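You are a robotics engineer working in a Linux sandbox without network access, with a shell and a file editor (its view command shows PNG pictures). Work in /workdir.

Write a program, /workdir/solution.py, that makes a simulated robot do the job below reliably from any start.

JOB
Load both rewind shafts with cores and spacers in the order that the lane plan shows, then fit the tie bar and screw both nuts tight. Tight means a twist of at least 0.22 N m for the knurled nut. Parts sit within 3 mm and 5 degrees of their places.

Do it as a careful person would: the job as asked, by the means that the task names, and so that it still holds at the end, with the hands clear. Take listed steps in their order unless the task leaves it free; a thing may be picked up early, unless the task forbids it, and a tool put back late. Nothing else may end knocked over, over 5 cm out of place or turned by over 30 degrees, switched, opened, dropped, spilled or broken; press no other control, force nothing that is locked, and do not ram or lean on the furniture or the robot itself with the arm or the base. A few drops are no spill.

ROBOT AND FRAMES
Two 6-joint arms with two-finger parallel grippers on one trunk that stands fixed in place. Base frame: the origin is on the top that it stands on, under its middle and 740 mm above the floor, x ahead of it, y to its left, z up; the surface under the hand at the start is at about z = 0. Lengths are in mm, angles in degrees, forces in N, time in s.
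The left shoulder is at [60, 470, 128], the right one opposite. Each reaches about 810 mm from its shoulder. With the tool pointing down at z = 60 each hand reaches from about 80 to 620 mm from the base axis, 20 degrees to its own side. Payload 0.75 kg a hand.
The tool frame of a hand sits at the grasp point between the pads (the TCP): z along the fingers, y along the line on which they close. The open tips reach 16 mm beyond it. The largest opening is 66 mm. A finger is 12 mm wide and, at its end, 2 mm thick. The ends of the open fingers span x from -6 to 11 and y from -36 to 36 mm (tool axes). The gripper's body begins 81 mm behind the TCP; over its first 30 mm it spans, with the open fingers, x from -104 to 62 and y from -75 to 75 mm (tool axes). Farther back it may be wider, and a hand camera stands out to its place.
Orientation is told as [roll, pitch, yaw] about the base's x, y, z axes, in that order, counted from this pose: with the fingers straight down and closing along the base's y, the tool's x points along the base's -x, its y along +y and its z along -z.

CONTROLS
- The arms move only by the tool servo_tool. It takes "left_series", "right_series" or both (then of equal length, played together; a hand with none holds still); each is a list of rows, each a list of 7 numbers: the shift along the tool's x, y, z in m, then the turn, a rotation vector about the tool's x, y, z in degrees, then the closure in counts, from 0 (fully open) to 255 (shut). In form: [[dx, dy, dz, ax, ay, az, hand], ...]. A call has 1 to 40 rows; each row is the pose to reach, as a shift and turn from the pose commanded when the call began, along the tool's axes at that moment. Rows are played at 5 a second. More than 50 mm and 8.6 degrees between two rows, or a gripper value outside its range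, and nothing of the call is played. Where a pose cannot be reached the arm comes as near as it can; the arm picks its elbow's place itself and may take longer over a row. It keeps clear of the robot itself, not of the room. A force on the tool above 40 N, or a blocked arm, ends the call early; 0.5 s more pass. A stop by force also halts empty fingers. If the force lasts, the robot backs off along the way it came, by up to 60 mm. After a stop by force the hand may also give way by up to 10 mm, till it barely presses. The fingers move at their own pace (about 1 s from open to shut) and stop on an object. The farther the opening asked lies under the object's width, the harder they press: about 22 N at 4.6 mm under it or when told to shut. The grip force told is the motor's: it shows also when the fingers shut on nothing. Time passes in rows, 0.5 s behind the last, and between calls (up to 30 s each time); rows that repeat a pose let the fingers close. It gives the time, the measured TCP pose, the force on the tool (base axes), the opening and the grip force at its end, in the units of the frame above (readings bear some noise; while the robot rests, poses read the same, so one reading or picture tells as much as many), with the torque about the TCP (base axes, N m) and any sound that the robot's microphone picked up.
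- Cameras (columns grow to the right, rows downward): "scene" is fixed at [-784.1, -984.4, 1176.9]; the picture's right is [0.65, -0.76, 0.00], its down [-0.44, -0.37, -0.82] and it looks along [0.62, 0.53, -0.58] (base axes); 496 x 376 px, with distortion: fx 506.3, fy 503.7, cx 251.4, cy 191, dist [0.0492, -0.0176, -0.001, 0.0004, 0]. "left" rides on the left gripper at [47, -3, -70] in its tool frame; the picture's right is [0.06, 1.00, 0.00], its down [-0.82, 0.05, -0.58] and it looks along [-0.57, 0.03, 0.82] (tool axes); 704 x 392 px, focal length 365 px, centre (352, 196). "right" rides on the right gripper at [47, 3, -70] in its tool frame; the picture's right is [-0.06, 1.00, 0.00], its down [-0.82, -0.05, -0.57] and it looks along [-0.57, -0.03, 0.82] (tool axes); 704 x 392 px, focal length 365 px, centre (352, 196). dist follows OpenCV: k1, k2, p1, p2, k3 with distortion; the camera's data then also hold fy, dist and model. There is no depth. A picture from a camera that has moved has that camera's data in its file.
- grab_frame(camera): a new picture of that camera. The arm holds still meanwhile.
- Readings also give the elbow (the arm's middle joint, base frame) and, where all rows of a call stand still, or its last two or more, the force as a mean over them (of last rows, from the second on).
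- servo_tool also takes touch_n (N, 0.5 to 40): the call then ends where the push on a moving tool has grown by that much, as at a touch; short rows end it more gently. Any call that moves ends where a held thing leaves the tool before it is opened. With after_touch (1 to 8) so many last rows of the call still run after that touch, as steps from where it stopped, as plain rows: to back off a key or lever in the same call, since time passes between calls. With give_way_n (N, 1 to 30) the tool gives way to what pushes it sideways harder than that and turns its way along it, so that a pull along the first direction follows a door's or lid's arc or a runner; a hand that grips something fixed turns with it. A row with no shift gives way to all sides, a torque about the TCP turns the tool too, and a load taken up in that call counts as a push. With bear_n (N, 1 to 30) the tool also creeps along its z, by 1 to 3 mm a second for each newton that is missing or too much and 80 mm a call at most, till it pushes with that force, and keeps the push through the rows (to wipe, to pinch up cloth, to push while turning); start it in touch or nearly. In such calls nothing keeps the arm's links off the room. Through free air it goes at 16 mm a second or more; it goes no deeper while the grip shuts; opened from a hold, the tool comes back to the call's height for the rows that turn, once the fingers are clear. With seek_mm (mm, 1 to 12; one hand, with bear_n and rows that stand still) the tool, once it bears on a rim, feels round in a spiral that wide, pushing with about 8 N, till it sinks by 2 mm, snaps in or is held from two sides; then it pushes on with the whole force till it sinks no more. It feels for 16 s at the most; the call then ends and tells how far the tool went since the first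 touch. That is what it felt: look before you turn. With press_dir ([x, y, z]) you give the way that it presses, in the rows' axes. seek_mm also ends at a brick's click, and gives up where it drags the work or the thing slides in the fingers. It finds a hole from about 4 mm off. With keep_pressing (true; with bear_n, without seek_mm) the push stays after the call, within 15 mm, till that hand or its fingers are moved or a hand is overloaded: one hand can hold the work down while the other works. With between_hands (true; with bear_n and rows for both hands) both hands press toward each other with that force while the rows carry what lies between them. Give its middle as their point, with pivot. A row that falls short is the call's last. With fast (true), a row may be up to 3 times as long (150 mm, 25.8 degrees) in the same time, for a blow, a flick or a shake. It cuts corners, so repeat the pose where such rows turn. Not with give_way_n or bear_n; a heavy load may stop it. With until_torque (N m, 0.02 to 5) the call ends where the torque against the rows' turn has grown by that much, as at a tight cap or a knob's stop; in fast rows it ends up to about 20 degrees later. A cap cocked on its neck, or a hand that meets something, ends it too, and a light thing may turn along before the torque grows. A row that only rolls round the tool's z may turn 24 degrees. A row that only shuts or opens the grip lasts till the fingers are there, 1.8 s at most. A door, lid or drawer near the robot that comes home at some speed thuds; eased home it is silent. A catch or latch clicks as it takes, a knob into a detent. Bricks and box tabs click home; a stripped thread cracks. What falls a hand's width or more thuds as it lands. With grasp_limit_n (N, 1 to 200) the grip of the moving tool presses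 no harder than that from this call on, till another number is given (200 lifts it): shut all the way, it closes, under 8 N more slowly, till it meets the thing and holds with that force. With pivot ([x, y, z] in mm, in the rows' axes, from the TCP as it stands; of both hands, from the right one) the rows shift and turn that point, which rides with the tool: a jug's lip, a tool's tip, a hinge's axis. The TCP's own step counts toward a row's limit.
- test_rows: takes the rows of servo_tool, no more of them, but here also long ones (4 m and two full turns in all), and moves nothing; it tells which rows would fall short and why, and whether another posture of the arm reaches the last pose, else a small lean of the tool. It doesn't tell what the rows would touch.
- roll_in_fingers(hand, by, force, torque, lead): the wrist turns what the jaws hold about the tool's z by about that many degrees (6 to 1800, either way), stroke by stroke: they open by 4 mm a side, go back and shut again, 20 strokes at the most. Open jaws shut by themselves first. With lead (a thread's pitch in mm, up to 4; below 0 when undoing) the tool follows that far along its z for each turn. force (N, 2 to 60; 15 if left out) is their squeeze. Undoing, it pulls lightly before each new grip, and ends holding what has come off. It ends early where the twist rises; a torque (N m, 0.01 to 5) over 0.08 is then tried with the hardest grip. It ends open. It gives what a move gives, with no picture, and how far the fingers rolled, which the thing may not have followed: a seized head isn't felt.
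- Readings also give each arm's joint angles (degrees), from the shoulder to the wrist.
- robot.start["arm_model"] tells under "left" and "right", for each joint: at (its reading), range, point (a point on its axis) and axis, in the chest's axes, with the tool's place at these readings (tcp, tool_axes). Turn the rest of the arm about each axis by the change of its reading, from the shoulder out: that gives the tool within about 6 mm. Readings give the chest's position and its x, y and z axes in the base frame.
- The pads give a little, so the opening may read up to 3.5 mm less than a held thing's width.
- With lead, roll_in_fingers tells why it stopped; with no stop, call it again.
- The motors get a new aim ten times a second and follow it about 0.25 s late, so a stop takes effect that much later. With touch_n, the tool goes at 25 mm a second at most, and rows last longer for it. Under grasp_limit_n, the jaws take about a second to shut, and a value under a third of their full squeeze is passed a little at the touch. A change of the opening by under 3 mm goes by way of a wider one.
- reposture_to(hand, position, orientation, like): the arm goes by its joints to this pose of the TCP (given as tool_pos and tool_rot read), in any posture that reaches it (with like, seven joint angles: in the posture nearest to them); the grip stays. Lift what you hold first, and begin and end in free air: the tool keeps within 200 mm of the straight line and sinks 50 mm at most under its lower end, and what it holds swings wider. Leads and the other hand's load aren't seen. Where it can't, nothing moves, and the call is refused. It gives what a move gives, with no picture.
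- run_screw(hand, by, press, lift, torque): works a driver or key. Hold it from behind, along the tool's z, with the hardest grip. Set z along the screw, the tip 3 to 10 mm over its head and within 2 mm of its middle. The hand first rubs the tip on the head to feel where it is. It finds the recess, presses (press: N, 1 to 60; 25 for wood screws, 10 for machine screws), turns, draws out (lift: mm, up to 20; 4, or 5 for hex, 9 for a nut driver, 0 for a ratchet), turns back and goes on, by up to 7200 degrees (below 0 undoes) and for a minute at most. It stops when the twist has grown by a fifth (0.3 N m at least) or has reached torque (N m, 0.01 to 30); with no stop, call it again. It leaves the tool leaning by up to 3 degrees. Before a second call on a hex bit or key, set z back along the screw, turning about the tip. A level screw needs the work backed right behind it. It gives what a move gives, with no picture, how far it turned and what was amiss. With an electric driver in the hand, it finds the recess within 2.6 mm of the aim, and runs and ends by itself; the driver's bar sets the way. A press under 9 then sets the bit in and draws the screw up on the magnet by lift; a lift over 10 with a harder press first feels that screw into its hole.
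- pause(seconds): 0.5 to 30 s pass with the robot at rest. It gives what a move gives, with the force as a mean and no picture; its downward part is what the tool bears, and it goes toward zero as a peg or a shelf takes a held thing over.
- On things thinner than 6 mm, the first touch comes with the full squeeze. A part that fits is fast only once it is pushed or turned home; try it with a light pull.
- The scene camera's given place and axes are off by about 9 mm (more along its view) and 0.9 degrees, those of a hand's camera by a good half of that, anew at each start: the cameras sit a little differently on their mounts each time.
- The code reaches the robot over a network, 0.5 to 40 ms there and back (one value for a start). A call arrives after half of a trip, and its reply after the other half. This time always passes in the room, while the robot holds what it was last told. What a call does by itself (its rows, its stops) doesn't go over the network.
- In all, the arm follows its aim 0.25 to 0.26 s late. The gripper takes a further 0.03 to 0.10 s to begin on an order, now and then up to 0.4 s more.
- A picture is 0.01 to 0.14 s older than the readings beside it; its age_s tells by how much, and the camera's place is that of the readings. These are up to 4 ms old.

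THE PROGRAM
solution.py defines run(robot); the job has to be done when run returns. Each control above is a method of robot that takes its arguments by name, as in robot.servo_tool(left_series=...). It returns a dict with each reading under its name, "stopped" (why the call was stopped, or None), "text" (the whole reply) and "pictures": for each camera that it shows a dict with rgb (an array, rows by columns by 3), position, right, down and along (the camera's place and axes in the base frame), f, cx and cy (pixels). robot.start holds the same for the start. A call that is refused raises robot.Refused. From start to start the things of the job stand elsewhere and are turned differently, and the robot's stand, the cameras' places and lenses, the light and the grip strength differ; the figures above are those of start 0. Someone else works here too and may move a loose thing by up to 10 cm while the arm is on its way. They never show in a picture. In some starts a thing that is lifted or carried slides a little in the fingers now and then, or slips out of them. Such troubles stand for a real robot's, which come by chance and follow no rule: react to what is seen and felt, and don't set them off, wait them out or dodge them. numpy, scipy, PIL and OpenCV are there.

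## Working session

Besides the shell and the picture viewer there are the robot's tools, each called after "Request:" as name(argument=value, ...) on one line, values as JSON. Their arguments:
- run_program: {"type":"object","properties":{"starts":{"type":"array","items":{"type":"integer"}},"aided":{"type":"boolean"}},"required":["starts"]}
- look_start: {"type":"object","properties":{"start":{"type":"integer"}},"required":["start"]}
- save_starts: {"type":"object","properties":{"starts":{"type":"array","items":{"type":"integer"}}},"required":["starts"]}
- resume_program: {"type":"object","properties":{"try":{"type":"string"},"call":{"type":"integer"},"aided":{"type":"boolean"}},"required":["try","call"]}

Start 0 reads:
time_s: 0.0
left_tool_pos: [275.3, 92.5, 278.7]
left_tool_rot: [0.6, 0.3, 0.0]
left_force: [-0.6, 0.6, 0.8]
left_moment: [-0.02, -0.01, -0.04]
left_finger_gap: 66.0
left_grip_force: 0.1
left_joint angles: [60.3, 17.8, 0.0, 56.1, 0.0, 106.7, 60.3]
left_elbow: [134.1, 341.0, 395.0]
right_tool_pos: [317.8, -157.0, 278.2]
right_tool_rot: [-0.5, 0.4, 0.1]
right_force: [-0.7, -0.1, -0.3]
right_moment: [0.0, 0.0, -0.01]
right_finger_gap: 66.0
right_grip_force: 0.0
right_joint angles: [50.5, 10.9, 0.0, 66.3, 0.1, 103.5, 50.4]
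right_elbow: [132.9, -381.0, 410.9]
chest position: [-0.0, 0.1, 128.0]
chest axes: [[1.0, -0.0002, 0.0], [0.0002, 1.0, 0.0], [0.0, 0.0, 1.0]]
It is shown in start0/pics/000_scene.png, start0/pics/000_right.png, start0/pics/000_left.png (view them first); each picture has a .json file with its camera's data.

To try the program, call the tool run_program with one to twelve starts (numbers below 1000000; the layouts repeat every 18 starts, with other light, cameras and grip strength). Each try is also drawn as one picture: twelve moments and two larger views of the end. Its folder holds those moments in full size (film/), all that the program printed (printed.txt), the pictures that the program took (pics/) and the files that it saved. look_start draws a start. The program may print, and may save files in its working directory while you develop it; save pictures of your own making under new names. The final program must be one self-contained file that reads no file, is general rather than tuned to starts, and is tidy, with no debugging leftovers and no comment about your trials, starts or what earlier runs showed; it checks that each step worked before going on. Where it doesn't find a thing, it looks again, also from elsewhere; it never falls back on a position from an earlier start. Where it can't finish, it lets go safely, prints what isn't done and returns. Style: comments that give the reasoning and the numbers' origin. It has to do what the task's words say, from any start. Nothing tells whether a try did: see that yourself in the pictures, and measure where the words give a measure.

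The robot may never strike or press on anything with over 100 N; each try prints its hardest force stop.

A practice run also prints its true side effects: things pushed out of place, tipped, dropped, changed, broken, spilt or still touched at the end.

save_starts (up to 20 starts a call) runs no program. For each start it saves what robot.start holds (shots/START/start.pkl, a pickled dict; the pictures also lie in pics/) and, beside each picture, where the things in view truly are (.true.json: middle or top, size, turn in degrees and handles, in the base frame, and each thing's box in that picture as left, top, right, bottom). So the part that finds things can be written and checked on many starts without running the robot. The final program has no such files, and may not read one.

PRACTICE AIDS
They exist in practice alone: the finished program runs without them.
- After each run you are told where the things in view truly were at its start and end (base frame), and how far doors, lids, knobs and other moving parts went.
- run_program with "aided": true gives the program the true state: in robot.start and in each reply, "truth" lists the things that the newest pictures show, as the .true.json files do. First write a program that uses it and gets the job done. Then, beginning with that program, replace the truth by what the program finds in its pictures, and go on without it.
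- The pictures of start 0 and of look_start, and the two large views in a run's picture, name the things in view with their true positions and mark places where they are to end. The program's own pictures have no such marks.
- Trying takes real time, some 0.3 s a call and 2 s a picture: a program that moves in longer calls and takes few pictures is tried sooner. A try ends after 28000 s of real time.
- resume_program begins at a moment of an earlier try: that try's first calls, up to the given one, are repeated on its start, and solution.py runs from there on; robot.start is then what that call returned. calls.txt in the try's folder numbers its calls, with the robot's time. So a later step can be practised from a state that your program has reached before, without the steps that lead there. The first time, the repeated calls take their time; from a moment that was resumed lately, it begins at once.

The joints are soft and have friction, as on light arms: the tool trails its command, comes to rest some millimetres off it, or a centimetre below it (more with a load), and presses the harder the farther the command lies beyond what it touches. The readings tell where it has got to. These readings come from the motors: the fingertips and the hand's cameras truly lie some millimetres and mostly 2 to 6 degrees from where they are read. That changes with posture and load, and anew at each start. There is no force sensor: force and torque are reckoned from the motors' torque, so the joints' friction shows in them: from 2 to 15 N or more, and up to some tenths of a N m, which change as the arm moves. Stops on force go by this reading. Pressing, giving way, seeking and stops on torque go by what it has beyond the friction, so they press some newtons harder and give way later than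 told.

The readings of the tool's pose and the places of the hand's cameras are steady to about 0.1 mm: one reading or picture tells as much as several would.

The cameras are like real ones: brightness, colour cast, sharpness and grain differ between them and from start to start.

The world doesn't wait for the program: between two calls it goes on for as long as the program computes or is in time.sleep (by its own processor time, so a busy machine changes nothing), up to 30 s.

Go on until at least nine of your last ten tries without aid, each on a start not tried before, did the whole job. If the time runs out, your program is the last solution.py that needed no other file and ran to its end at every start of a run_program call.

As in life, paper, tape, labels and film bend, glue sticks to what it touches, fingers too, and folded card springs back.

```bash
cd /workdir && ls -laR . | head -50 && cat start0/pics/*.json; nproc; free -g; python3 -c "import cv2, numpy, scipy; print(cv2.__version__, numpy.__version__, scipy.__version__)"; python3 --version
```

```text
.:
total 16
drwxr-xr-x  4 agent agent 4096 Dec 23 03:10 .
drwxr-xr-x 22 root  root  4096 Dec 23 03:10 ..
drwxr-xr-x  2 agent agent 4096 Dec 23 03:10 pics
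drwxr-xr-x  3 agent agent 4096 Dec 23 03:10 start0

./pics:
total 8
drwxr-xr-x 2 agent agent 4096 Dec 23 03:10 .
drwxr-xr-x 4 agent agent 4096 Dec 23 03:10 ..

./start0:
total 12
drwxr-xr-x 3 agent agent 4096 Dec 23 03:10 .
drwxr-xr-x 4 agent agent 4096 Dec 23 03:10 ..
drwxr-xr-x 2 agent agent 4096 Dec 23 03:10 pics

./start0/pics:
total 1000
drwxr-xr-x 2 agent agent   4096 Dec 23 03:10 .
drwxr-xr-x 3 agent agent   4096 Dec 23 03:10 ..
-rw-r--r-- 1 agent agent    191 Jan  1  1970 000_left.json
-rw-r--r-- 1 agent agent 408941 Jan  1  1970 000_left.png
-rw-r--r-- 1 agent agent    196 Jan  1  1970 000_right.json
-rw-r--r-- 1 agent agent 309703 Jan  1  1970 000_right.png
-rw-r--r-- 1 agent agent    275 Jan  1  1970 000_scene.json
-rw-r--r-- 1 agent agent 279719 Jan  1  1970 000_scene.png
{"position": [227.6, 89.1, 348.3], "right": [-0.0591, 0.9982, 0.01], "down": [0.8185, 0.0428, 0.5728], "along": [0.5715, 0.042, -0.8195], "f": 365.2, "cx": 352.0, "cy": 196.0, "age_s": 0.138}{"position": [271.1, -153.8, 349.0], "right": [0.0591, 0.9982, -0.009], "down": [0.8201, -0.0434, 0.5706], "along": [0.5692, -0.0411, -0.8211], "f": 365.2, "cx": 352.0, "cy": 196.0, "age_s": 0.11}{"position": [-784.1, -984.4, 1176.9], "right": [0.6463, -0.7631, 0.0], "down": [-0.4407, -0.3732, -0.8164], "along": [0.623, 0.5276, -0.5775], "f": 506.3, "cx": 251.4, "cy": 191.0, "fy": 503.7, "dist": [0.0492, -0.0176, -0.001, 0.0004, 0], "model": "radial", "age_s": 0.122}2
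               total        used        free      shared  buff/cache   available
Mem:               3           0           3           0           0           3
Swap:              0           0           0
4.12.0 2.3.5 1.16.1
Python 3.13.15
```

View /workdir/start0/pics/000_scene.png

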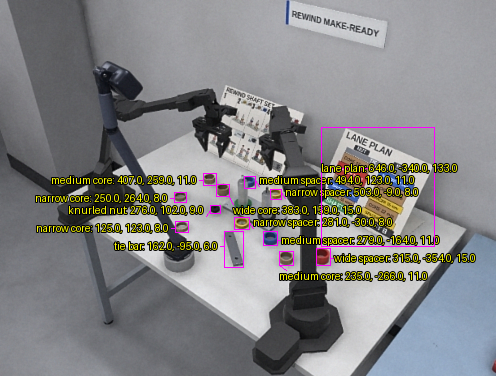

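View /workdir/start0/pics/000_right.png

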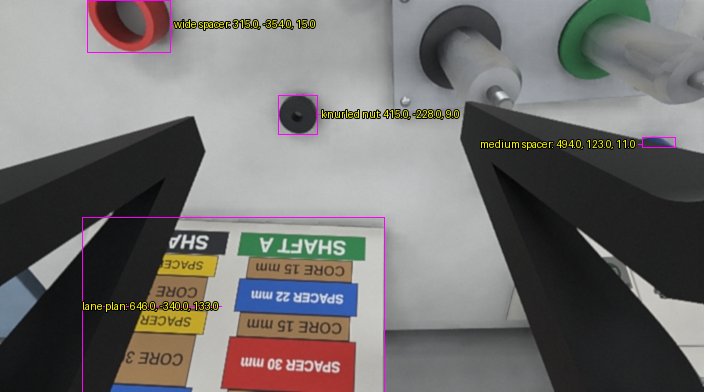

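View /workdir/start0/pics/000_left.png

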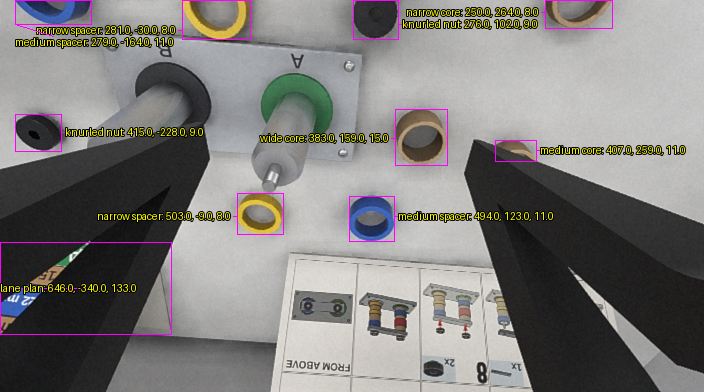

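Request:
save_starts(starts=[0,1,2,3,4,5,6,7,8,9,10,11,12,13,14,15,16,17])

```text
shots/0: start.pkl, pics/000_scene.true.json, pics/000_right.true.json, pics/000_left.true.json
shots/1: start.pkl, pics/000_scene.true.json, pics/000_right.true.json, pics/000_left.true.json
shots/2: start.pkl, pics/000_scene.true.json, pics/000_right.true.json, pics/000_left.true.json
shots/3: start.pkl, pics/000_scene.true.json, pics/000_right.true.json, pics/000_left.true.json
shots/4: start.pkl, pics/000_scene.true.json, pics/000_right.true.json, pics/000_left.true.json
shots/5: start.pkl, pics/000_scene.true.json, pics/000_right.true.json, pics/000_left.true.json
shots/6: start.pkl, pics/000_scene.true.json, pics/000_right.true.json, pics/000_left.true.json
shots/7: start.pkl, pics/000_scene.true.json, pics/000_right.true.json, pics/000_left.true.json
shots/8: start.pkl, pics/000_scene.true.json, pics/000_right.true.json, pics/000_left.true.json
shots/9: start.pkl, pics/000_scene.true.json, pics/000_right.true.json, pics/000_left.true.json
shots/10: start.pkl, pics/000_scene.true.json, pics/000_right.true.json, pics/000_left.true.json
shots/11: start.pkl, pics/000_scene.true.json, pics/000_right.true.json, pics/000_left.true.json
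shots/12: start.pkl, pics/000_scene.true.json, pics/000_right.true.json, pics/000_left.true.json
shots/13: start.pkl, pics/000_scene.true.json, pics/000_right.true.json, pics/000_left.true.json
shots/14: start.pkl, pics/000_scene.true.json, pics/000_right.true.json, pics/000_left.true.json
shots/15: start.pkl, pics/000_scene.true.json, pics/000_right.true.json, pics/000_left.true.json
shots/16: start.pkl, pics/000_scene.true.json, pics/000_right.true.json, pics/000_left.true.json
shots/17: start.pkl, pics/000_scene.true.json, pics/000_right.true.json, pics/000_left.true.json
```

Request:
look_start(start=1)

```text
time_s: 0.0
left_tool_pos: [337.2, 248.3, 279.6]
left_tool_rot: [0.4, 0.4, -0.1]
left_force: [0.0, 0.3, 1.0]
left_moment: [0.02, -0.02, 0.03]
left_finger_gap: 65.9
left_grip_force: 0.0
left_joint angles: [38.7, 0.4, 0.0, 79.7, 0.0, 100.5, 38.6]
left_elbow: [108.1, 432.0, 428.0]
right_tool_pos: [282.5, -65.8, 278.1]
right_tool_rot: [-0.6, 0.3, 0.1]
right_force: [0.3, 0.3, 0.2]
right_moment: [-0.01, -0.01, -0.02]
right_finger_gap: 65.9
right_grip_force: 0.0
right_joint angles: [61.2, 25.5, 0.0, 44.1, 0.0, 111.1, 61.0]
right_elbow: [148.0, -310.0, 373.2]
chest position: [-0.0, 0.1, 128.0]
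chest axes: [[1.0, -0.0002, 0.0], [0.0002, 1.0, 0.0], [0.0, 0.0, 1.0]]
pictures: runs/002_start1/pics/000_scene.png, runs/002_start1/pics/000_right.png, runs/002_start1/pics/000_left.png
```

```bash
cd /workdir && ls -R shots/0 runs; cat shots/0/pics/*.true.json; python3 -c "
import pickle
d=pickle.load(open('shots/0/start.pkl','rb'))
for k,v in d.items():
    if k=='pictures':
        for c,p in v.items(): print(c,{a:(b if a!='rgb' else b.shape) for a,b in p.items()})
    else: print(k,':',v)
"
```

```text
runs:
002_start1

runs/002_start1:
pics

runs/002_start1/pics:
000_left.json
000_left.png
000_right.json
000_right.png
000_scene.json
000_scene.png

shots/0:
pics
start.pkl

shots/0/pics:
000_left.json
000_left.png
000_left.true.json
000_right.json
000_right.png
000_right.true.json
000_scene.json
000_scene.png
000_scene.true.json
{"time_s": 0.0, "things": [{"name": "narrow core", "centre": [250.0, 264.0, 8.0], "size": [47.0, 47.0, 15.0], "yaw": -79.0, "tilt": 0, "foot_top_z": [0.0, 15.0], "box": [545, 0, 612, 28]}, {"name": "narrow spacer", "centre": [281.0, -30.0, 8.0], "size": [52.0, 52.0, 15.0], "yaw": 132.0, "tilt": 0, "foot_top_z": [0.0, 15.0], "box": [182, 0, 250, 39]}, {"name": "medium spacer", "centre": [279.0, -164.0, 11.0], "size": [52.0, 52.0, 22.0], "yaw": -82.0, "tilt": 0, "foot_top_z": [0.0, 22.0], "box": [15, 0, 91, 24]}, {"name": "medium core", "centre": [407.0, 259.0, 11.0], "size": [47.0, 47.0, 22.0], "yaw": 80.0, "tilt": 0, "foot_top_z": [0.0, 22.0], "box": [495, 140, 536, 161]}, {"name": "narrow core", "centre": [125.0, 123.0, 8.0], "size": [47.0, 47.0, 15.0], "yaw": 129.0, "tilt": 0, "foot_top_z": [0.0, 15.0]}, {"name": "narrow spacer", "centre": [503.0, -9.0, 8.0], "size": [52.0, 52.0, 15.0], "yaw": 95.0, "tilt": 0, "foot_top_z": [0.0, 15.0], "box":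 [237, 193, 283, 234]}, {"name": "wide spacer", "centre": [315.0, -354.0, 15.0], "size": [52.0, 52.0, 30.0], "yaw": 66.0, "tilt": 0, "foot_top_z": [0.0, 30.0]}, {"name": "wide core", "centre": [383.0, 159.0, 15.0], "size": [47.0, 47.0, 30.0], "yaw": 114.0, "tilt": 0, "foot_top_z": [0.0, 30.0], "box": [395, 109, 447, 165]}, {"name": "medium core", "centre": [235.0, -266.0, 11.0], "size": [47.0, 47.0, 22.0], "yaw": 131.0, "tilt": 0, "foot_top_z": [0.0, 22.0]}, {"name": "medium spacer", "centre": [494.0, 123.0, 11.0], "size": [52.0, 52.0, 22.0], "yaw": -104.0, "tilt": 0, "foot_top_z": [0.0, 22.0], "box": [349, 196, 394, 241]}, {"name": "tie bar", "centre": [162.0, -95.0, 6.0], "size": [168.0, 34.0, 12.0], "yaw": -126.0, "tilt": 0, "foot_top_z": [0.0, 12.0]}, {"name": "knurled nut", "centre": [276.0, 102.0, 9.0], "size": [36.0, 36.0, 17.0], "yaw": 149.0, "tilt": 0, "foot_top_z": [0.0, 17.0], "box": [353, 0, 398, 39]}, {"name": "knurled nut", "centre": [415.0, -228.0, 9.0], "size": [36.0, 36.0, 17.0], "yaw": -171.0, "tilt": 0, "foot_top_z": [0.0, 17.0], "box": [15, 114, 61, 151]}, {"name": "lane plan", "centre": [646.0, -340.0, 133.0], "size": [360.0, 193.0, 265.0], "yaw": -96.0, "tilt": 0, "foot_top_z": [0.0, 265.0], "box": [0, 242, 171, 334]}]}{"time_s": 0.0, "things": [{"name": "narrow core", "centre": [250.0, 264.0, 8.0], "size": [47.0, 47.0, 15.0], "yaw": -79.0, "tilt": 0, "foot_top_z": [0.0, 15.0]}, {"name": "narrow spacer", "centre": [281.0, -30.0, 8.0], "size": [52.0, 52.0, 15.0], "yaw": 132.0, "tilt": 0, "foot_top_z": [0.0, 15.0]}, {"name": "medium spacer", "centre": [279.0, -164.0, 11.0], "size": [52.0, 52.0, 22.0], "yaw": -82.0, "tilt": 0, "foot_top_z": [0.0, 22.0]}, {"name": "medium core", "centre": [407.0, 259.0, 11.0], "size": [47.0, 47.0, 22.0], "yaw": 80.0, "tilt":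 0, "foot_top_z": [0.0, 22.0]}, {"name": "narrow core", "centre": [125.0, 123.0, 8.0], "size": [47.0, 47.0, 15.0], "yaw": 129.0, "tilt": 0, "foot_top_z": [0.0, 15.0]}, {"name": "narrow spacer", "centre": [503.0, -9.0, 8.0], "size": [52.0, 52.0, 15.0], "yaw": 95.0, "tilt": 0, "foot_top_z": [0.0, 15.0]}, {"name": "wide spacer", "centre": [315.0, -354.0, 15.0], "size": [52.0, 52.0, 30.0], "yaw": 66.0, "tilt": 0, "foot_top_z": [0.0, 30.0], "box": [87, 0, 170, 52]}, {"name": "wide core", "centre": [383.0, 159.0, 15.0], "size": [47.0, 47.0, 30.0], "yaw": 114.0, "tilt": 0, "foot_top_z": [0.0, 30.0]}, {"name": "medium core", "centre": [235.0, -266.0, 11.0], "size": [47.0, 47.0, 22.0], "yaw": 131.0, "tilt": 0, "foot_top_z": [0.0, 22.0]}, {"name": "medium spacer", "centre": [494.0, 123.0, 11.0], "size": [52.0, 52.0, 22.0], "yaw": -104.0, "tilt": 0, "foot_top_z": [0.0, 22.0], "box": [642, 137, 675, 147]}, {"name": "tie bar", "centre": [162.0, -95.0, 6.0], "size": [168.0, 34.0, 12.0], "yaw": -126.0, "tilt": 0, "foot_top_z": [0.0, 12.0]}, {"name": "knurled nut", "centre": [276.0, 102.0, 9.0], "size": [36.0, 36.0, 17.0], "yaw": 149.0, "tilt": 0, "foot_top_z": [0.0, 17.0]}, {"name": "knurled nut", "centre": [415.0, -228.0, 9.0], "size": [36.0, 36.0, 17.0], "yaw": -171.0, "tilt": 0, "foot_top_z": [0.0, 17.0], "box": [278, 95, 317, 134]}, {"name": "lane plan", "centre": [646.0, -340.0, 133.0], "size": [360.0, 193.0, 265.0], "yaw": -96.0, "tilt": 0, "foot_top_z": [0.0, 265.0], "box": [82, 217, 384, 392]}]}{"time_s": 0.0, "things": [{"name": "narrow core", "centre": [250.0, 264.0, 8.0], "size": [47.0, 47.0, 15.0], "yaw": -79.0, "tilt": 0, "foot_top_z": [0.0, 15.0], "box": [174, 192, 186, 202]}, {"name": "narrow spacer", "centre": [281.0, -30.0, 8.0], "size": [52.0, 52.0, 15.0], "yaw": 132.0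, "tilt": 0, "foot_top_z": [0.0, 15.0], "box": [234, 217, 249, 229]}, {"name": "medium spacer", "centre": [279.0, -164.0, 11.0], "size": [52.0, 52.0, 22.0], "yaw": -82.0, "tilt": 0, "foot_top_z": [0.0, 22.0], "box": [263, 231, 277, 245]}, {"name": "medium core", "centre": [407.0, 259.0, 11.0], "size": [47.0, 47.0, 22.0], "yaw": 80.0, "tilt": 0, "foot_top_z": [0.0, 22.0], "box": [203, 173, 216, 185]}, {"name": "narrow core", "centre": [125.0, 123.0, 8.0], "size": [47.0, 47.0, 15.0], "yaw": 129.0, "tilt": 0, "foot_top_z": [0.0, 15.0], "box": [175, 221, 188, 232]}, {"name": "narrow spacer", "centre": [503.0, -9.0, 8.0], "size": [52.0, 52.0, 15.0], "yaw": 95.0, "tilt": 0, "foot_top_z": [0.0, 15.0], "box": [270, 189, 281, 199]}, {"name": "wide spacer", "centre": [315.0, -354.0, 15.0], "size": [52.0, 52.0, 30.0], "yaw": 66.0, "tilt": 0, "foot_top_z": [0.0, 30.0], "box": [316, 248, 330, 265]}, {"name": "wide core", "centre": [383.0, 159.0, 15.0], "size": [47.0, 47.0, 30.0], "yaw": 114.0, "tilt": 0, "foot_top_z": [0.0, 30.0], "box": [216, 184, 229, 196]}, {"name": "medium core", "centre": [235.0, -266.0, 11.0], "size": [47.0, 47.0, 22.0], "yaw": 131.0, "tilt": 0, "foot_top_z": [0.0, 22.0], "box": [279, 251, 293, 265]}, {"name": "medium spacer", "centre": [494.0, 123.0, 11.0], "size": [52.0, 52.0, 22.0], "yaw": -104.0, "tilt": 0, "foot_top_z": [0.0, 22.0], "box": [244, 176, 255, 188]}, {"name": "tie bar", "centre": [162.0, -95.0, 6.0], "size": [168.0, 34.0, 12.0], "yaw": -126.0, "tilt": 0, "foot_top_z": [0.0, 12.0], "box": [224, 231, 243, 267]}, {"name": "knurled nut", "centre": [276.0, 102.0, 9.0], "size": [36.0, 36.0, 17.0], "yaw": 149.0, "tilt": 0, "foot_top_z": [0.0, 17.0], "box": [210, 205, 220, 213]}, {"name": "knurled nut", "centre": [415.0, -228.0, 9.0], "size": [36.0, 36.0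, 17.0], "yaw": -171.0, "tilt": 0, "foot_top_z": [0.0, 17.0]}, {"name": "lane plan", "centre": [646.0, -340.0, 133.0], "size": [360.0, 193.0, 265.0], "yaw": -96.0, "tilt": 0, "foot_top_z": [0.0, 265.0], "box": [321, 127, 434, 246]}]}stopped : None
text : time_s: 0.0
left_tool_pos: [275.3, 92.5, 278.7]
left_tool_rot: [0.6, 0.3, 0.0]
left_force: [-0.6, 0.6, 0.8]
left_moment: [-0.02, -0.01, -0.04]
left_finger_gap: 66.0
left_grip_force: 0.1
left_joint angles: [60.3, 17.8, 0.0, 56.1, 0.0, 106.7, 60.3]
left_elbow: [134.1, 341.0, 395.0]
right_tool_pos: [317.8, -157.0, 278.2]
right_tool_rot: [-0.5, 0.4, 0.1]
right_force: [-0.7, -0.1, -0.3]
right_moment: [0.0, 0.0, -0.01]
right_finger_gap: 66.0
right_grip_force: 0.0
right_joint angles: [50.5, 10.9, 0.0, 66.3, 0.1, 103.5, 50.4]
right_elbow: [132.9, -381.0, 410.9]
chest position: [-0.0, 0.1, 128.0]
chest axes: [[1.0, -0.0002, 0.0], [0.0002, 1.0, 0.0], [0.0, 0.0, 1.0]]
time_s : 0.0
left_tool_pos : [275.3, 92.5, 278.7]
left_tool_rot : [0.6, 0.3, 0.0]
left_force : [-0.6, 0.6, 0.8]
left_moment : [-0.02, -0.01, -0.04]
left_finger_gap : 66.0
left_grip_force : 0.1
left_joint angles : [60.3, 17.8, 0.0, 56.1, 0.0, 106.7, 60.3]
left_elbow : [134.1, 341.0, 395.0]
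right_tool_pos : [317.8, -157.0, 278.2]
right_tool_rot : [-0.5, 0.4, 0.1]
right_force : [-0.7, -0.1, -0.3]
right_moment : [0.0, 0.0, -0.01]
right_finger_gap : 66.0
right_grip_force : 0.0
right_joint angles : [50.5, 10.9, 0.0, 66.3, 0.1, 103.5, 50.4]
right_elbow : [132.9, -381.0, 410.9]
chest position : [-0.0, 0.1, 128.0]
chest axes : [[1.0, -0.0002, 0.0], [0.0002, 1.0, 0.0], [0.0, 0.0, 1.0]]
scene {'position': array([-784.1, -984.4, 1176.9]), 'right': array([ 0.6463, -0.7631,  0.    ]), 'down': array([-0.4407, -0.3732, -0.8164]), 'along': array([ 0.623 ,  0.5276, -0.5775]), 'f': 506.3, 'cx': 251.4, 'cy': 191.0, 'fy': 503.7, 'dist': array([ 0.0492, -0.0176, -0.001 ,  0.0004,  0.    ]), 'model': 'radial', 'age_s': 0.122, 'rgb': (376, 496, 3)}
right {'position': array([ 271.1, -153.8,  349. ]), 'right': array([ 0.0591,  0.9982, -0.009 ]), 'down': array([ 0.8201, -0.0434,  0.5706]), 'along': array([ 0.5692, -0.0411, -0.8211]), 'f': 365.2, 'cx': 352.0, 'cy': 196.0, 'age_s': 0.11, 'rgb': (392, 704, 3)}
left {'position': array([227.6,  89.1, 348.3]), 'right': array([-0.0591,  0.9982,  0.01  ]), 'down': array([0.8185, 0.0428, 0.5728]), 'along': array([ 0.5715,  0.042 , -0.8195]), 'f': 365.2, 'cx': 352.0, 'cy': 196.0, 'age_s': 0.138, 'rgb': (392, 704, 3)}
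arm_model : {'left': {'at': [60.32, 17.83, 0.0, 56.15, -0.02, 106.69, 60.26], 'range': [[-175.0, 175.0], [-104.0, 70.0], [0.0, 0.0], [2.0, 178.0], [-175.0, 175.0], [-105.0, 126.0], [-175.0, 175.0]], 'point': [[60.0, 470.0, -48.0], [60.0, 470.0, 0.0], [60.0, 470.0, 0.0], [133.6, 340.9, 267.4], [228.7, 173.9, 322.6], [276.3, 90.4, 350.2], [275.8, 91.5, 245.5]], 'axis': [[0.0, 0.0, -1.0], [0.8688, 0.4952, 0.0], [0.0, 0.0, 0.0], [0.8688, 0.4952, 0.0], [-0.4759, 0.835, -0.276], [0.8687, 0.4953, 0.0003], [0.0055, -0.0102, 0.9999]], 'slides': [False, False, False, False, False, False, False], 'tcp': [275.3, 92.5, 150.5], 'tool_axes': [[-1.0, 0.0001, 0.0047], [0.0002, 0.9999, 0.0102], [-0.0047, 0.0102, -0.9999]]}, 'right': {'at': [50.5, 10.92, 0.0, 66.25, 0.06, 103.48, 50.39], 'range': [[-175.0, 175.0], [-104.0, 70.0], [0.0, 0.0], [2.0, 178.0], [-175.0, 175.0], [-105.0, 126.0], [-175.0, 175.0]], 'point': [[60.0, -470.0, -48.0], [60.0, -470.0, 0.0], [60.0, -470.0, 0.0], [133.3, -381.0, 283.3], [257.4, -230.6, 327.7], [319.4, -155.3, 349.9], [318.6, -156.2, 245.2]], 'axis': [[0.0, 0.0, 1.0], [-0.7716, 0.6361, 0.0], [0.0, 0.0, 0.0], [-0.7716, 0.6361, 0.0], [0.6202, 0.7524, 0.222], [-0.7718, 0.6359, 0.0011], [-0.0081, -0.0082, -0.9999]], 'slides': [False, False, False, False, False, False, False], 'tcp': [317.9, -157.0, 150.2], 'tool_axes': [[-1.0, -0.0013, 0.0074], [-0.0014, 1.0, -0.0082], [-0.0073, -0.0082, -0.9999]]}}
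```

View /workdir/runs/002_start1/pics/000_scene.png

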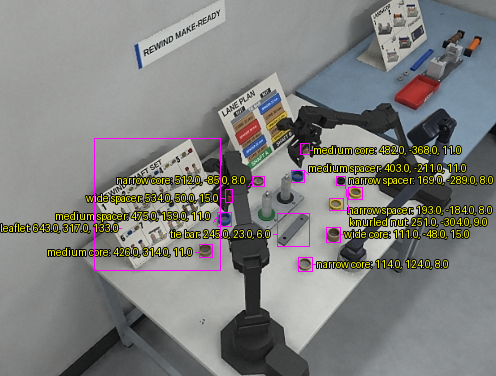

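View /workdir/runs/002_start1/pics/000_right.png

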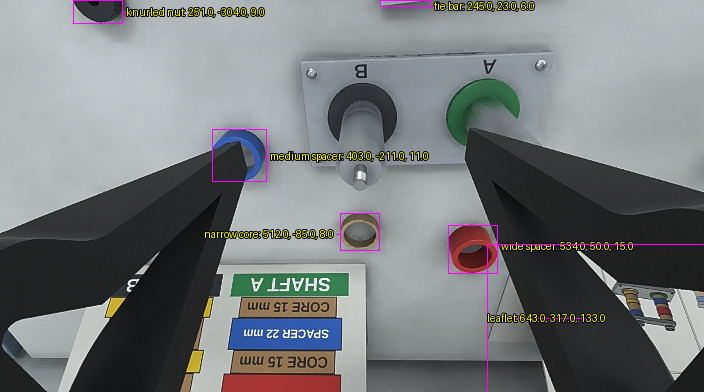

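View /workdir/runs/002_start1/pics/000_left.png

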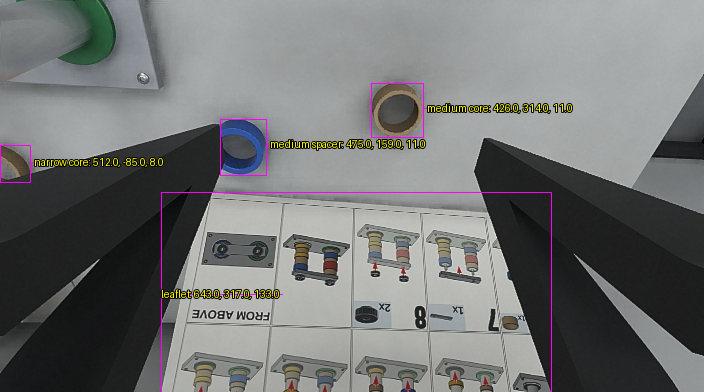

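```bash
cd /workdir && mkdir -p dev && cat > dev/mont.py <<'EOF'
import pickle, json, numpy as np, cv2
from PIL import Image
ims=[]
for s in range(18):
    d=pickle.load(open(f'shots/{s}/start.pkl','rb'))
    ims.append(d['pictures']['scene']['rgb'])
    T={}
    for c in ('scene','left','right'):
        for t in json.load(open(f'shots/{s}/pics/000_{c}.true.json'))['things']:
            T[(t['name'],tuple(t['centre']))]=t
    print(s, d['pictures']['scene']['position'], d['pictures']['scene']['rgb'].shape, d['pictures']['left']['f'],d['pictures']['right']['f'], d['chest position'], d['left_tool_pos'], d['right_tool_pos'])
    print('   ', '; '.join(f"{k[0]} {k[1][0]:.0f},{k[1][1]:.0f}"+(f" y{t['yaw']:.0f}" if k[0] in('tie bar','lane plan','leaflet') else '') for k,t in sorted(T.items())))
    print('   ', {k[0]:t['size'] for k,t in T.items()} if s<3 else '')
for k in range(2):
    m=np.vstack([np.hstack(ims[k*9+r*3:k*9+r*3+3]) for r in range(3)])
    Image.fromarray(m).save(f'pics/scenes{k}.png')
EOF
python3 dev/mont.py
```

```text
0 [-784.1 -984.4 1176.9] (376, 496, 3) 365.2 365.2 [-0.0, 0.1, 128.0] [275.3, 92.5, 278.7] [317.8, -157.0, 278.2]
    knurled nut 276,102; knurled nut 415,-228; lane plan 646,-340 y-96; medium core 235,-266; medium core 407,259; medium spacer 279,-164; medium spacer 494,123; narrow core 125,123; narrow core 250,264; narrow spacer 281,-30; narrow spacer 503,-9; tie bar 162,-95 y-126; wide core 383,159; wide spacer 315,-354
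    {'narrow core': [47.0, 47.0, 15.0], 'narrow spacer': [52.0, 52.0, 15.0], 'medium spacer': [52.0, 52.0, 22.0], 'medium core': [47.0, 47.0, 22.0], 'wide spacer': [52.0, 52.0, 30.0], 'wide core': [47.0, 47.0, 30.0], 'tie bar': [168.0, 34.0, 12.0], 'knurled nut': [36.0, 36.0, 17.0], 'lane plan': [360.0, 193.0, 265.0]}
1 [-432.7 1035.1 1513.5] (376, 496, 3) 365.2 365.2 [-0.0, 0.1, 128.0] [337.2, 248.3, 279.6] [282.5, -65.8, 278.1]
    knurled nut 251,-304; leaflet 643,317 y-93; medium core 426,314; medium core 482,-368; medium spacer 403,-211; medium spacer 475,159; narrow core 114,124; narrow core 512,-85; narrow spacer 169,-289; narrow spacer 193,-184; tie bar 245,23 y94; wide core 111,-48; wide spacer 534,50
    {'narrow core': [47.0, 47.0, 15.0], 'narrow spacer': [52.0, 52.0, 15.0], 'medium spacer': [52.0, 52.0, 22.0], 'medium core': [47.0, 47.0, 22.0], 'wide spacer': [52.0, 52.0, 30.0], 'wide core': [47.0, 47.0, 30.0], 'tie bar': [168.0, 34.0, 12.0], 'knurled nut': [36.0, 36.0, 17.0], 'leaflet': [420.0, 193.0, 265.0]}
2 [-782.5  820.9 1426.5] (376, 496, 3) 365.2 365.2 [-0.1, 0.1, 127.9] [323.3, 146.4, 278.8] [273.8, -95.2, 277.8]
    knurled nut 301,191; knurled nut 531,-78; leaflet 663,230 y-90; medium core 59,139; medium core 420,-391; medium spacer 285,-388; medium spacer 457,324; narrow core 90,-85; narrow core 246,-33; narrow spacer 249,-170; narrow spacer 360,-239; tie bar 492,96 y104; wide core 231,58; wide spacer 466,-214
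    {'narrow core': [47.0, 47.0, 15.0], 'narrow spacer': [52.0, 52.0, 15.0], 'medium spacer': [52.0, 52.0, 22.0], 'medium core': [47.0, 47.0, 22.0], 'wide spacer': [52.0, 52.0, 30.0], 'wide core': [47.0, 47.0, 30.0], 'tie bar': [168.0, 34.0, 12.0], 'knurled nut': [36.0, 36.0, 17.0], 'leaflet': [420.0, 193.0, 265.0]}
3 [  39.1   42.  1185.6] (376, 496, 3) 365.2 365.2 [-0.1, 0.1, 128.2] [314.1, 277.3, 336.5] [288.6, -34.4, 277.5]
    knurled nut 299,286; knurled nut 464,58; leaflet 632,210 y-90; medium core 85,324; medium core 450,-10; medium spacer 156,-71; medium spacer 459,313; narrow core 207,48; narrow core 391,160; narrow spacer 357,-357; narrow spacer 508,-308; tie bar 263,-250 y161; wide core 372,274; wide spacer 408,-205
    
4 [-143.2  698.2 1214. ] (376, 496, 3) 365.2 365.2 [-0.1, 0.0, 127.9] [330.8, 127.8, 278.4] [273.6, -96.7, 278.5]
    knurled nut 472,87; knurled nut 496,-286; lane plan 661,-224 y-89; leaflet 641,217 y-95; medium core 249,-404; medium core 453,308; medium spacer 188,-166; medium spacer 468,217; narrow core 243,63; narrow spacer 292,-203; narrow spacer 485,-108; tie bar 149,-41 y15; wide core 363,367; wide spacer 366,-372
    
5 [-279.2  578.8  736.9] (376, 496, 3) 365.2 365.2 [-0.0, 0.1, 128.0] [288.0, 37.9, 277.4] [303.5, -183.1, 315.0]
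    knurled nut 365,139; knurled nut 456,-251; lane plan 622,-398 y-85; leaflet 666,110 y-89; medium core 364,-455; medium core 423,255; medium spacer 387,-297; medium spacer 490,119; narrow core 72,-106; narrow core 176,-147; narrow spacer 249,-323; narrow spacer 258,-237; tie bar 499,-97 y96; wide core 268,145; wide spacer 447,-376
    
6 [-151.5 -479.1  955.6] (376, 496, 3) 365.2 365.2 [0.0, -0.2, 128.0] [293.5, 198.8, 301.0] [300.2, -469.8, 326.2]
    knurled nut 373,312; knurled nut 484,-190; leaflet 661,214 y-91; medium core 246,-318; medium core 403,458; medium spacer 171,187; medium spacer 262,-212; narrow core 435,193; narrow core 471,94; narrow spacer 345,-165; narrow spacer 416,-327; tie bar 185,-42 y70; wide core 210,103; wide spacer 495,0
    
7 [-359.  -544.6 1270.4] (376, 496, 3) 365.2 365.2 [0.3, 0.1, 128.0] [268.2, 111.5, 302.2] [313.0, -166.0, 279.3]
    knurled nut 215,257; knurled nut 456,-254; lane plan 667,-258 y-90; leaflet 663,159 y-92; medium core 222,-386; medium core 493,343; medium spacer 180,86; medium spacer 497,52; narrow core 269,84; narrow core 310,259; narrow spacer 356,-215; narrow spacer 401,-337; tie bar 185,-77 y117; wide core 445,161; wide spacer 132,-296
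    
8 [-114.7 -710.8 1238.9] (376, 496, 3) 365.2 365.2 [-0.1, -0.1, 128.1] [335.1, 317.7, 279.9] [288.3, -34.1, 277.8]
    knurled nut 465,-146; knurled nut 476,83; lane plan 663,-160 y-90; leaflet 663,280 y-88; medium core 84,166; medium core 515,-66; medium spacer 310,-84; medium spacer 394,297; narrow core 214,268; narrow core 470,360; narrow spacer 221,-240; narrow spacer 371,-277; tie bar 201,49 y-72; wide core 478,474; wide spacer 333,-172
    
9 [ -24.7 -864.6  796.2] (376, 496, 3) 365.2 365.2 [-0.2, -0.2, 128.2] [323.1, 147.0, 278.8] [280.8, -73.0, 277.4]
    knurled nut 376,-206; knurled nut 474,206; leaflet 671,231 y-90; medium core 79,177; medium core 183,-147; medium spacer 278,187; medium spacer 392,301; narrow core 481,44; narrow core 512,122; narrow spacer 308,-443; narrow spacer 313,-350; tie bar 458,-173 y-87; wide core 312,307; wide spacer 172,-230
    
10 [-464.3 -777.2  943.7] (376, 496, 3) 365.2 365.2 [0.0, -0.0, 128.0] [407.8, 431.5, 279.1] [287.7, -40.0, 276.9]
    knurled nut 196,77; knurled nut 345,-175; lane plan 605,-210 y-90; leaflet 615,202 y-92; medium core 425,355; medium core 452,-126; medium spacer 418,153; medium spacer 450,17; narrow core 168,303; narrow core 248,197; narrow spacer 75,-98; narrow spacer 204,-162; tie bar 102,92 y-100; wide core 256,279; wide spacer 202,-28
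    
11 [  1.5 497.  971. ] (376, 496, 3) 365.2 365.2 [0.0, -0.2, 127.9] [324.1, 143.4, 278.8] [330.3, -126.6, 278.1]
    knurled nut 380,-385; knurled nut 455,8; lane plan 666,-268 y-89; leaflet 663,230 y-90; medium core 332,-258; medium core 512,147; medium spacer 362,-187; medium spacer 414,285; narrow core 233,125; narrow core 515,288; narrow spacer 435,-281; narrow spacer 502,-164; tie bar 189,-93 y-115; wide core 394,152; wide spacer 252,-281
    
12 [-414.6 -749.8  608.9] (376, 496, 3) 365.2 365.2 [-0.2, 0.3, 128.1] [282.8, 67.9, 277.5] [316.7, -159.3, 278.8]
    knurled nut 285,21; knurled nut 475,-384; leaflet 667,76 y-90; medium core 268,-255; medium core 454,272; medium spacer 124,-310; medium spacer 495,26; narrow core 184,-11; narrow core 378,117; narrow spacer 213,-479; narrow spacer 442,-301; tie bar 129,-171 y-122; wide core 318,290; wide spacer 477,-149
    
13 [-23.4 892.1 448.5] (376, 496, 3) 365.2 365.2 [-0.0, 0.1, 127.9] [303.0, 184.3, 278.9] [274.4, -93.4, 278.2]
    knurled nut 355,-149; lane plan 602,-186 y-90; leaflet 609,255 y-93; medium core 215,291; medium core 445,-190; medium spacer 361,-370; medium spacer 422,262; narrow core 293,278; narrow core 446,-36; narrow spacer 59,-203; tie bar 137,55 y-119; wide core 434,103; wide spacer 369,-237
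    
14 [-487.1 -777.8 1012.7] (376, 496, 3) 365.2 365.2 [0.2, -0.0, 128.0] [297.4, 193.1, 280.0] [322.8, -145.3, 278.4]
    knurled nut 362,-165; knurled nut 377,312; lane plan 637,-262 y-95; leaflet 651,235 y-94; medium core 101,37; medium core 278,218; medium spacer 118,-136; medium spacer 464,-92; narrow core 139,140; narrow core 356,226; narrow spacer 327,-342; narrow spacer 434,-315; tie bar 246,10 y83; wide core 164,288; wide spacer 485,34
    
15 [-247.7 -702.7  827. ] (376, 496, 3) 365.2 365.2 [0.1, -0.0, 127.9] [277.9, 84.8, 278.1] [303.7, -182.3, 279.8]
    knurled nut 239,226; knurled nut 309,-322; lane plan 613,-297 y-90; leaflet 576,250 y-84; medium core 274,106; medium spacer 137,249; medium spacer 447,-435; narrow core 154,125; narrow core 309,284; narrow spacer 153,-223; narrow spacer 276,-484; tie bar 159,-68 y-57; wide core 424,-151; wide spacer 423,-314
    
16 [  0.  523.3 969.6] (376, 496, 3) 365.2 365.2 [-0.1, -0.0, 128.2] [282.4, 69.0, 277.9] [300.2, -188.4, 279.2]
    knurled nut 303,-387; knurled nut 522,48; lane plan 618,-347 y-91; leaflet 669,187 y-91; medium core 261,153; medium core 488,-80; medium spacer 387,-333; medium spacer 418,105; narrow core 343,239; narrow core 513,147; narrow spacer 321,-242; narrow spacer 380,-414; tie bar 160,-128 y-103; wide core 208,14; wide spacer 155,-343
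    
17 [-121.3  -25.1 1472.8] (376, 496, 3) 365.2 365.2 [-0.1, 0.1, 128.0] [327.9, 260.7, 279.5] [278.5, -82.0, 277.9]
    knurled nut 144,229; knurled nut 406,-234; lane plan 611,-214 y-91; leaflet 578,280 y-82; medium core 291,372; medium core 436,-114; medium spacer 94,-76; medium spacer 344,201; narrow core 122,119; narrow core 424,-11; narrow spacer 190,-182; narrow spacer 359,-330; tie bar 204,81 y86; wide core 218,254; wide spacer 328,-150
    
```

View /workdir/pics/scenes0.png

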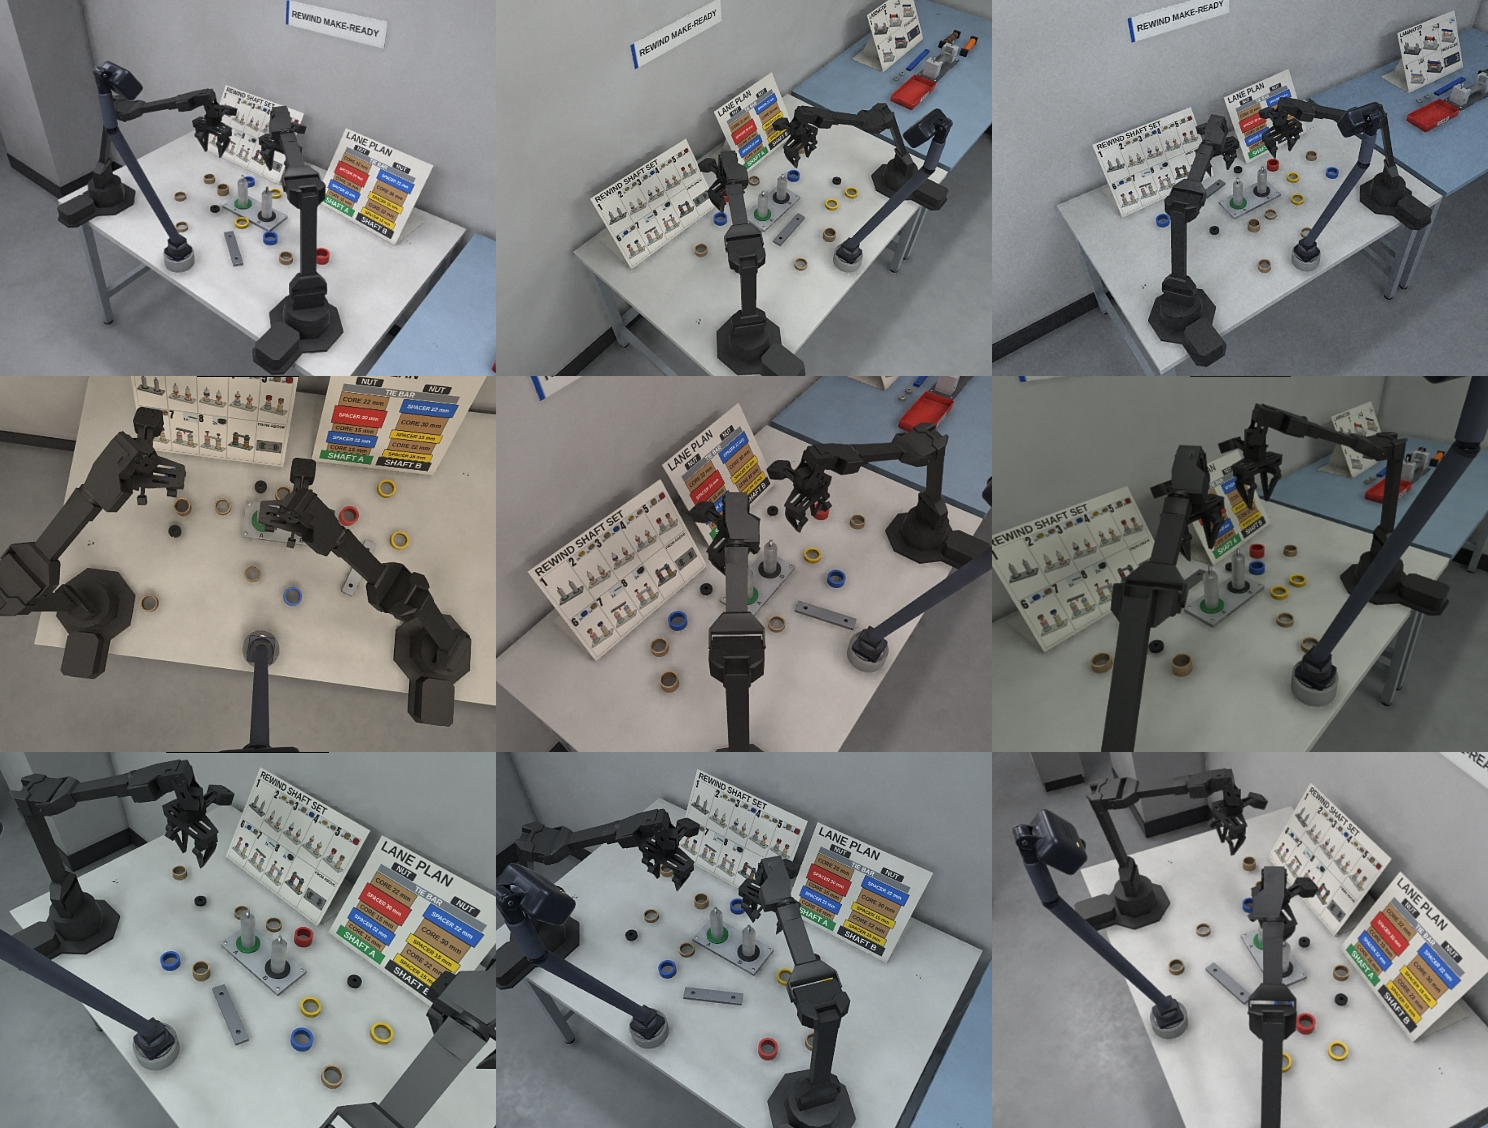

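View /workdir/pics/scenes1.png

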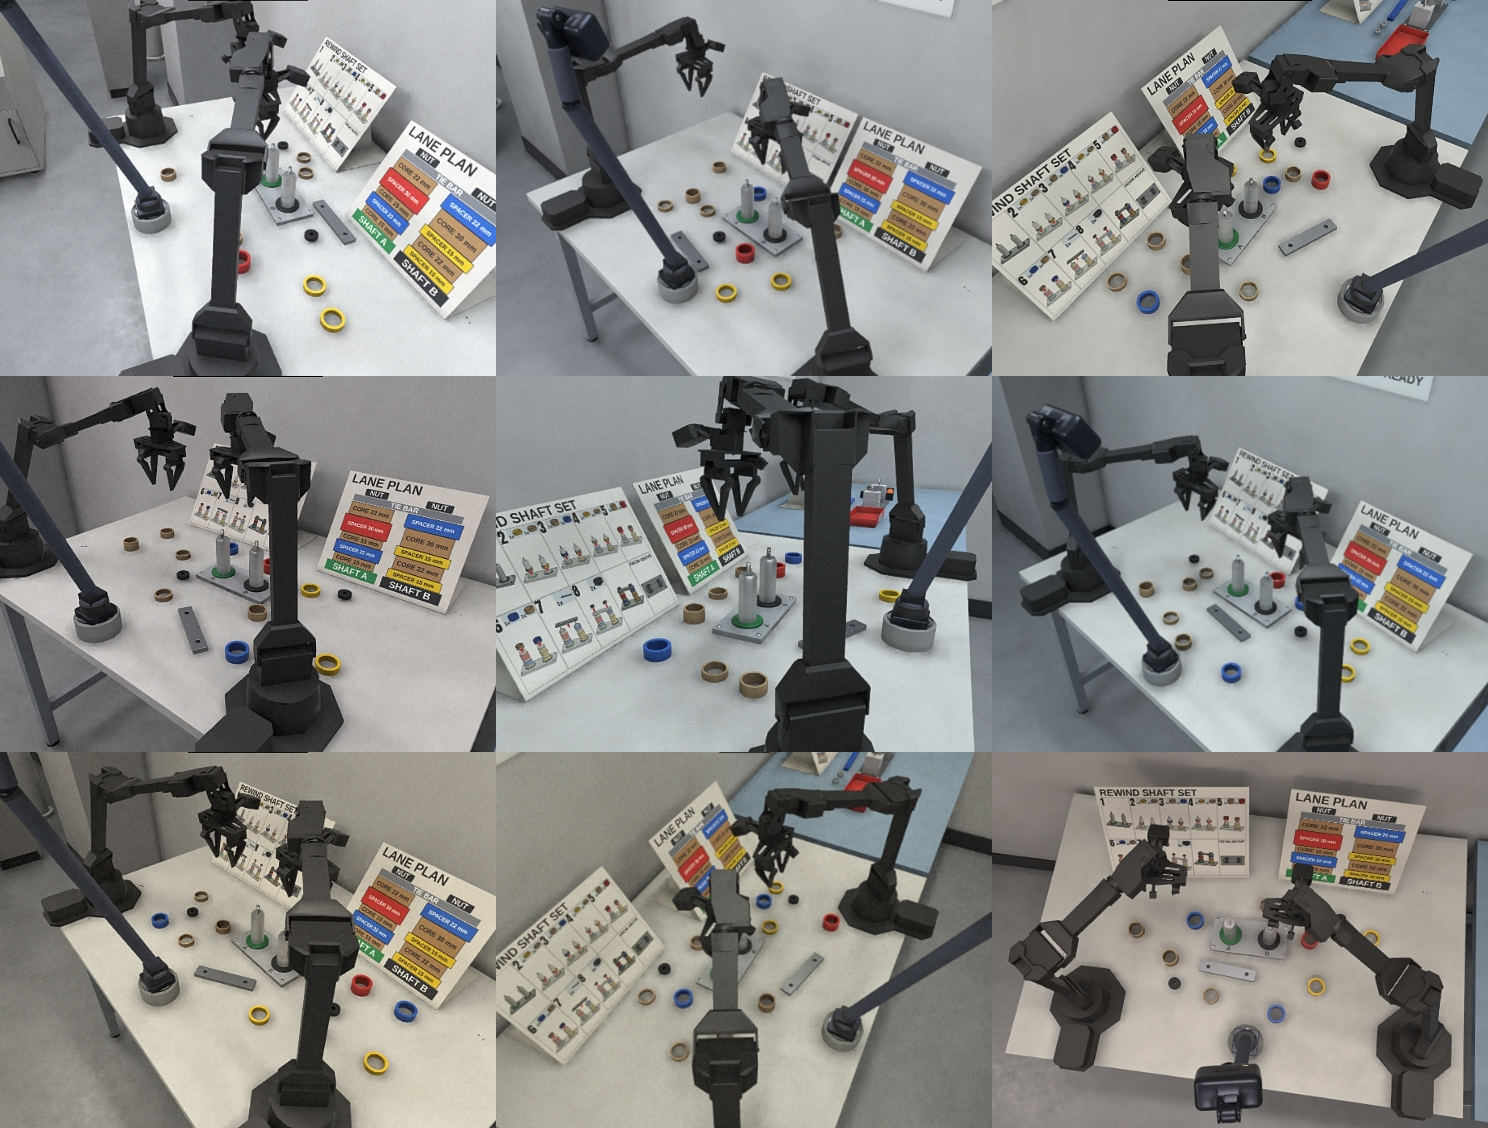

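```bash
cd /workdir && cat > dev/base.py <<'EOF'
import numpy as np, pickle, time, os
from scipy.spatial.transform import Rotation as Rot
R0 = np.diag([-1.0, 1.0, -1.0])
def rpy2R(rpy): return Rot.from_euler('xyz', rpy, degrees=True).as_matrix() @ R0
def R2rpy(R): return Rot.from_matrix(R @ R0).as_euler('xyz', degrees=True)
LOG = []
class Rec:
    def __init__(s, robot): s.r = robot; s.start = robot.start; s.Refused = robot.Refused; LOG.append(('start', {}, robot.start, None))
    def __getattr__(s, n):
        f = getattr(s.r, n)
        def g(**k):
            r = f(**k); LOG.append((n, k, r, None)); return r
        return g
def dump(): pickle.dump(LOG, open('log.pkl', 'wb'))
class Arm:
    def __init__(s, robot, side):
        s.r = robot; s.side = side
        s.p = np.array(robot.start[side + '_tool_pos']); s.R = rpy2R(robot.start[side + '_tool_rot']); s.g = 0
    def rows(s, p, R, g=None, step=30, astep=7, hold=2):
        g = s.g if g is None else g
        d = s.R.T @ (np.array(p, float) - s.p); rv = Rot.from_matrix(s.R.T @ R).as_rotvec(degrees=True)
        n = max(1, int(np.ceil(max(np.linalg.norm(d) / step, np.linalg.norm(rv) / astep))))
        rows = [[*map(float, d * t / 1000), *map(float, rv * t), g] for t in list(np.arange(1, n + 1) / n) + [1] * hold]
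        s.p = np.array(p, float); s.R = R; s.g = g
        return rows
    def go(s, p, rpy=None, g=None, step=30, hold=2, **k):
        R = s.R if rpy is None else (rpy2R(rpy) if np.ndim(rpy) == 1 else rpy)
        r = s.r.servo_tool(**{s.side + '_series': s.rows(p, R, g, step=step, hold=hold)}, **k)
        LOG[-1] = LOG[-1][:3] + ((s.side, s.p.copy(), s.R.copy()),)
        a = s.side
        print(a, 't', r['time_s'], 'cmd', s.p.round(1), R2rpy(s.R).round(1), 'err', (np.array(r[a + '_tool_pos']) - s.p).round(1),
              Rot.from_matrix(rpy2R(r[a + '_tool_rot']) @ s.R.T).as_rotvec(degrees=True).round(1), 'F', r[a + '_force'], 'gap', r[a + '_finger_gap'], r['stopped'], list(r['pictures']))
        return r
EOF
cat dev/base.py > solution.py; cat >> solution.py <<'EOF'
def run(robot):
    print(os.getcwd(), os.listdir('.'), [x for x in dir(robot) if not x.startswith('_')])
    robot = Rec(robot)
    try:
        L = Arm(robot, 'left'); R = Arm(robot, 'right')
        r = L.go([330, 200, 280], [0, -25, 0]); print(r['text']); print(r.keys())
        r = robot.grab_frame(camera='left'); print(r['text']); print(r.keys())
        R.go([350, -330, 250], [0, -30, 0]); robot.grab_frame(camera='right')
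        R.go([350, -330, 250], g=255, hold=6); robot.grab_frame(camera='right')
        R.go([350, -330, 250], g=128, hold=6); robot.grab_frame(camera='right')
        R.go([300, -330, 250], [0, 0, 45], g=0); robot.grab_frame(camera='right')
        R.go([280, -180, 200], [0, 0, 45]); robot.grab_frame(camera='right')
        R.go([300, -80, 180], [0, 0, 0]); robot.grab_frame(camera='right')
        R.go([330, -70, 180], [0, 0, 0]); robot.grab_frame(camera='right')
        R.go([370, -110, 180], [0, 0, 90]); robot.grab_frame(camera='right')
        for d in ([2,0,0],[2,0,0],[2,0,0],[-2,0,0],[-2,0,0],[-2,0,0],[0,0,2],[0,0,2],[0,0,2],[0,0,-2],[0,0,-2],[0,0,-2]):
            R.go(R.p + d)
        r = robot.pause(seconds=2); print(r['text'])
        R.go([280, -180, 200], [0, 0, 45])
        R.go([280, -160, 120], [0, -40, 50]); robot.grab_frame(camera='right')
        r = robot.test_rows(right_series=[[0,0,-0.3,0,0,0,0],[0,0,-0.9,0,0,0,0]]); print(r)
    finally:
        dump()
EOF
```

```text
(no output)
```

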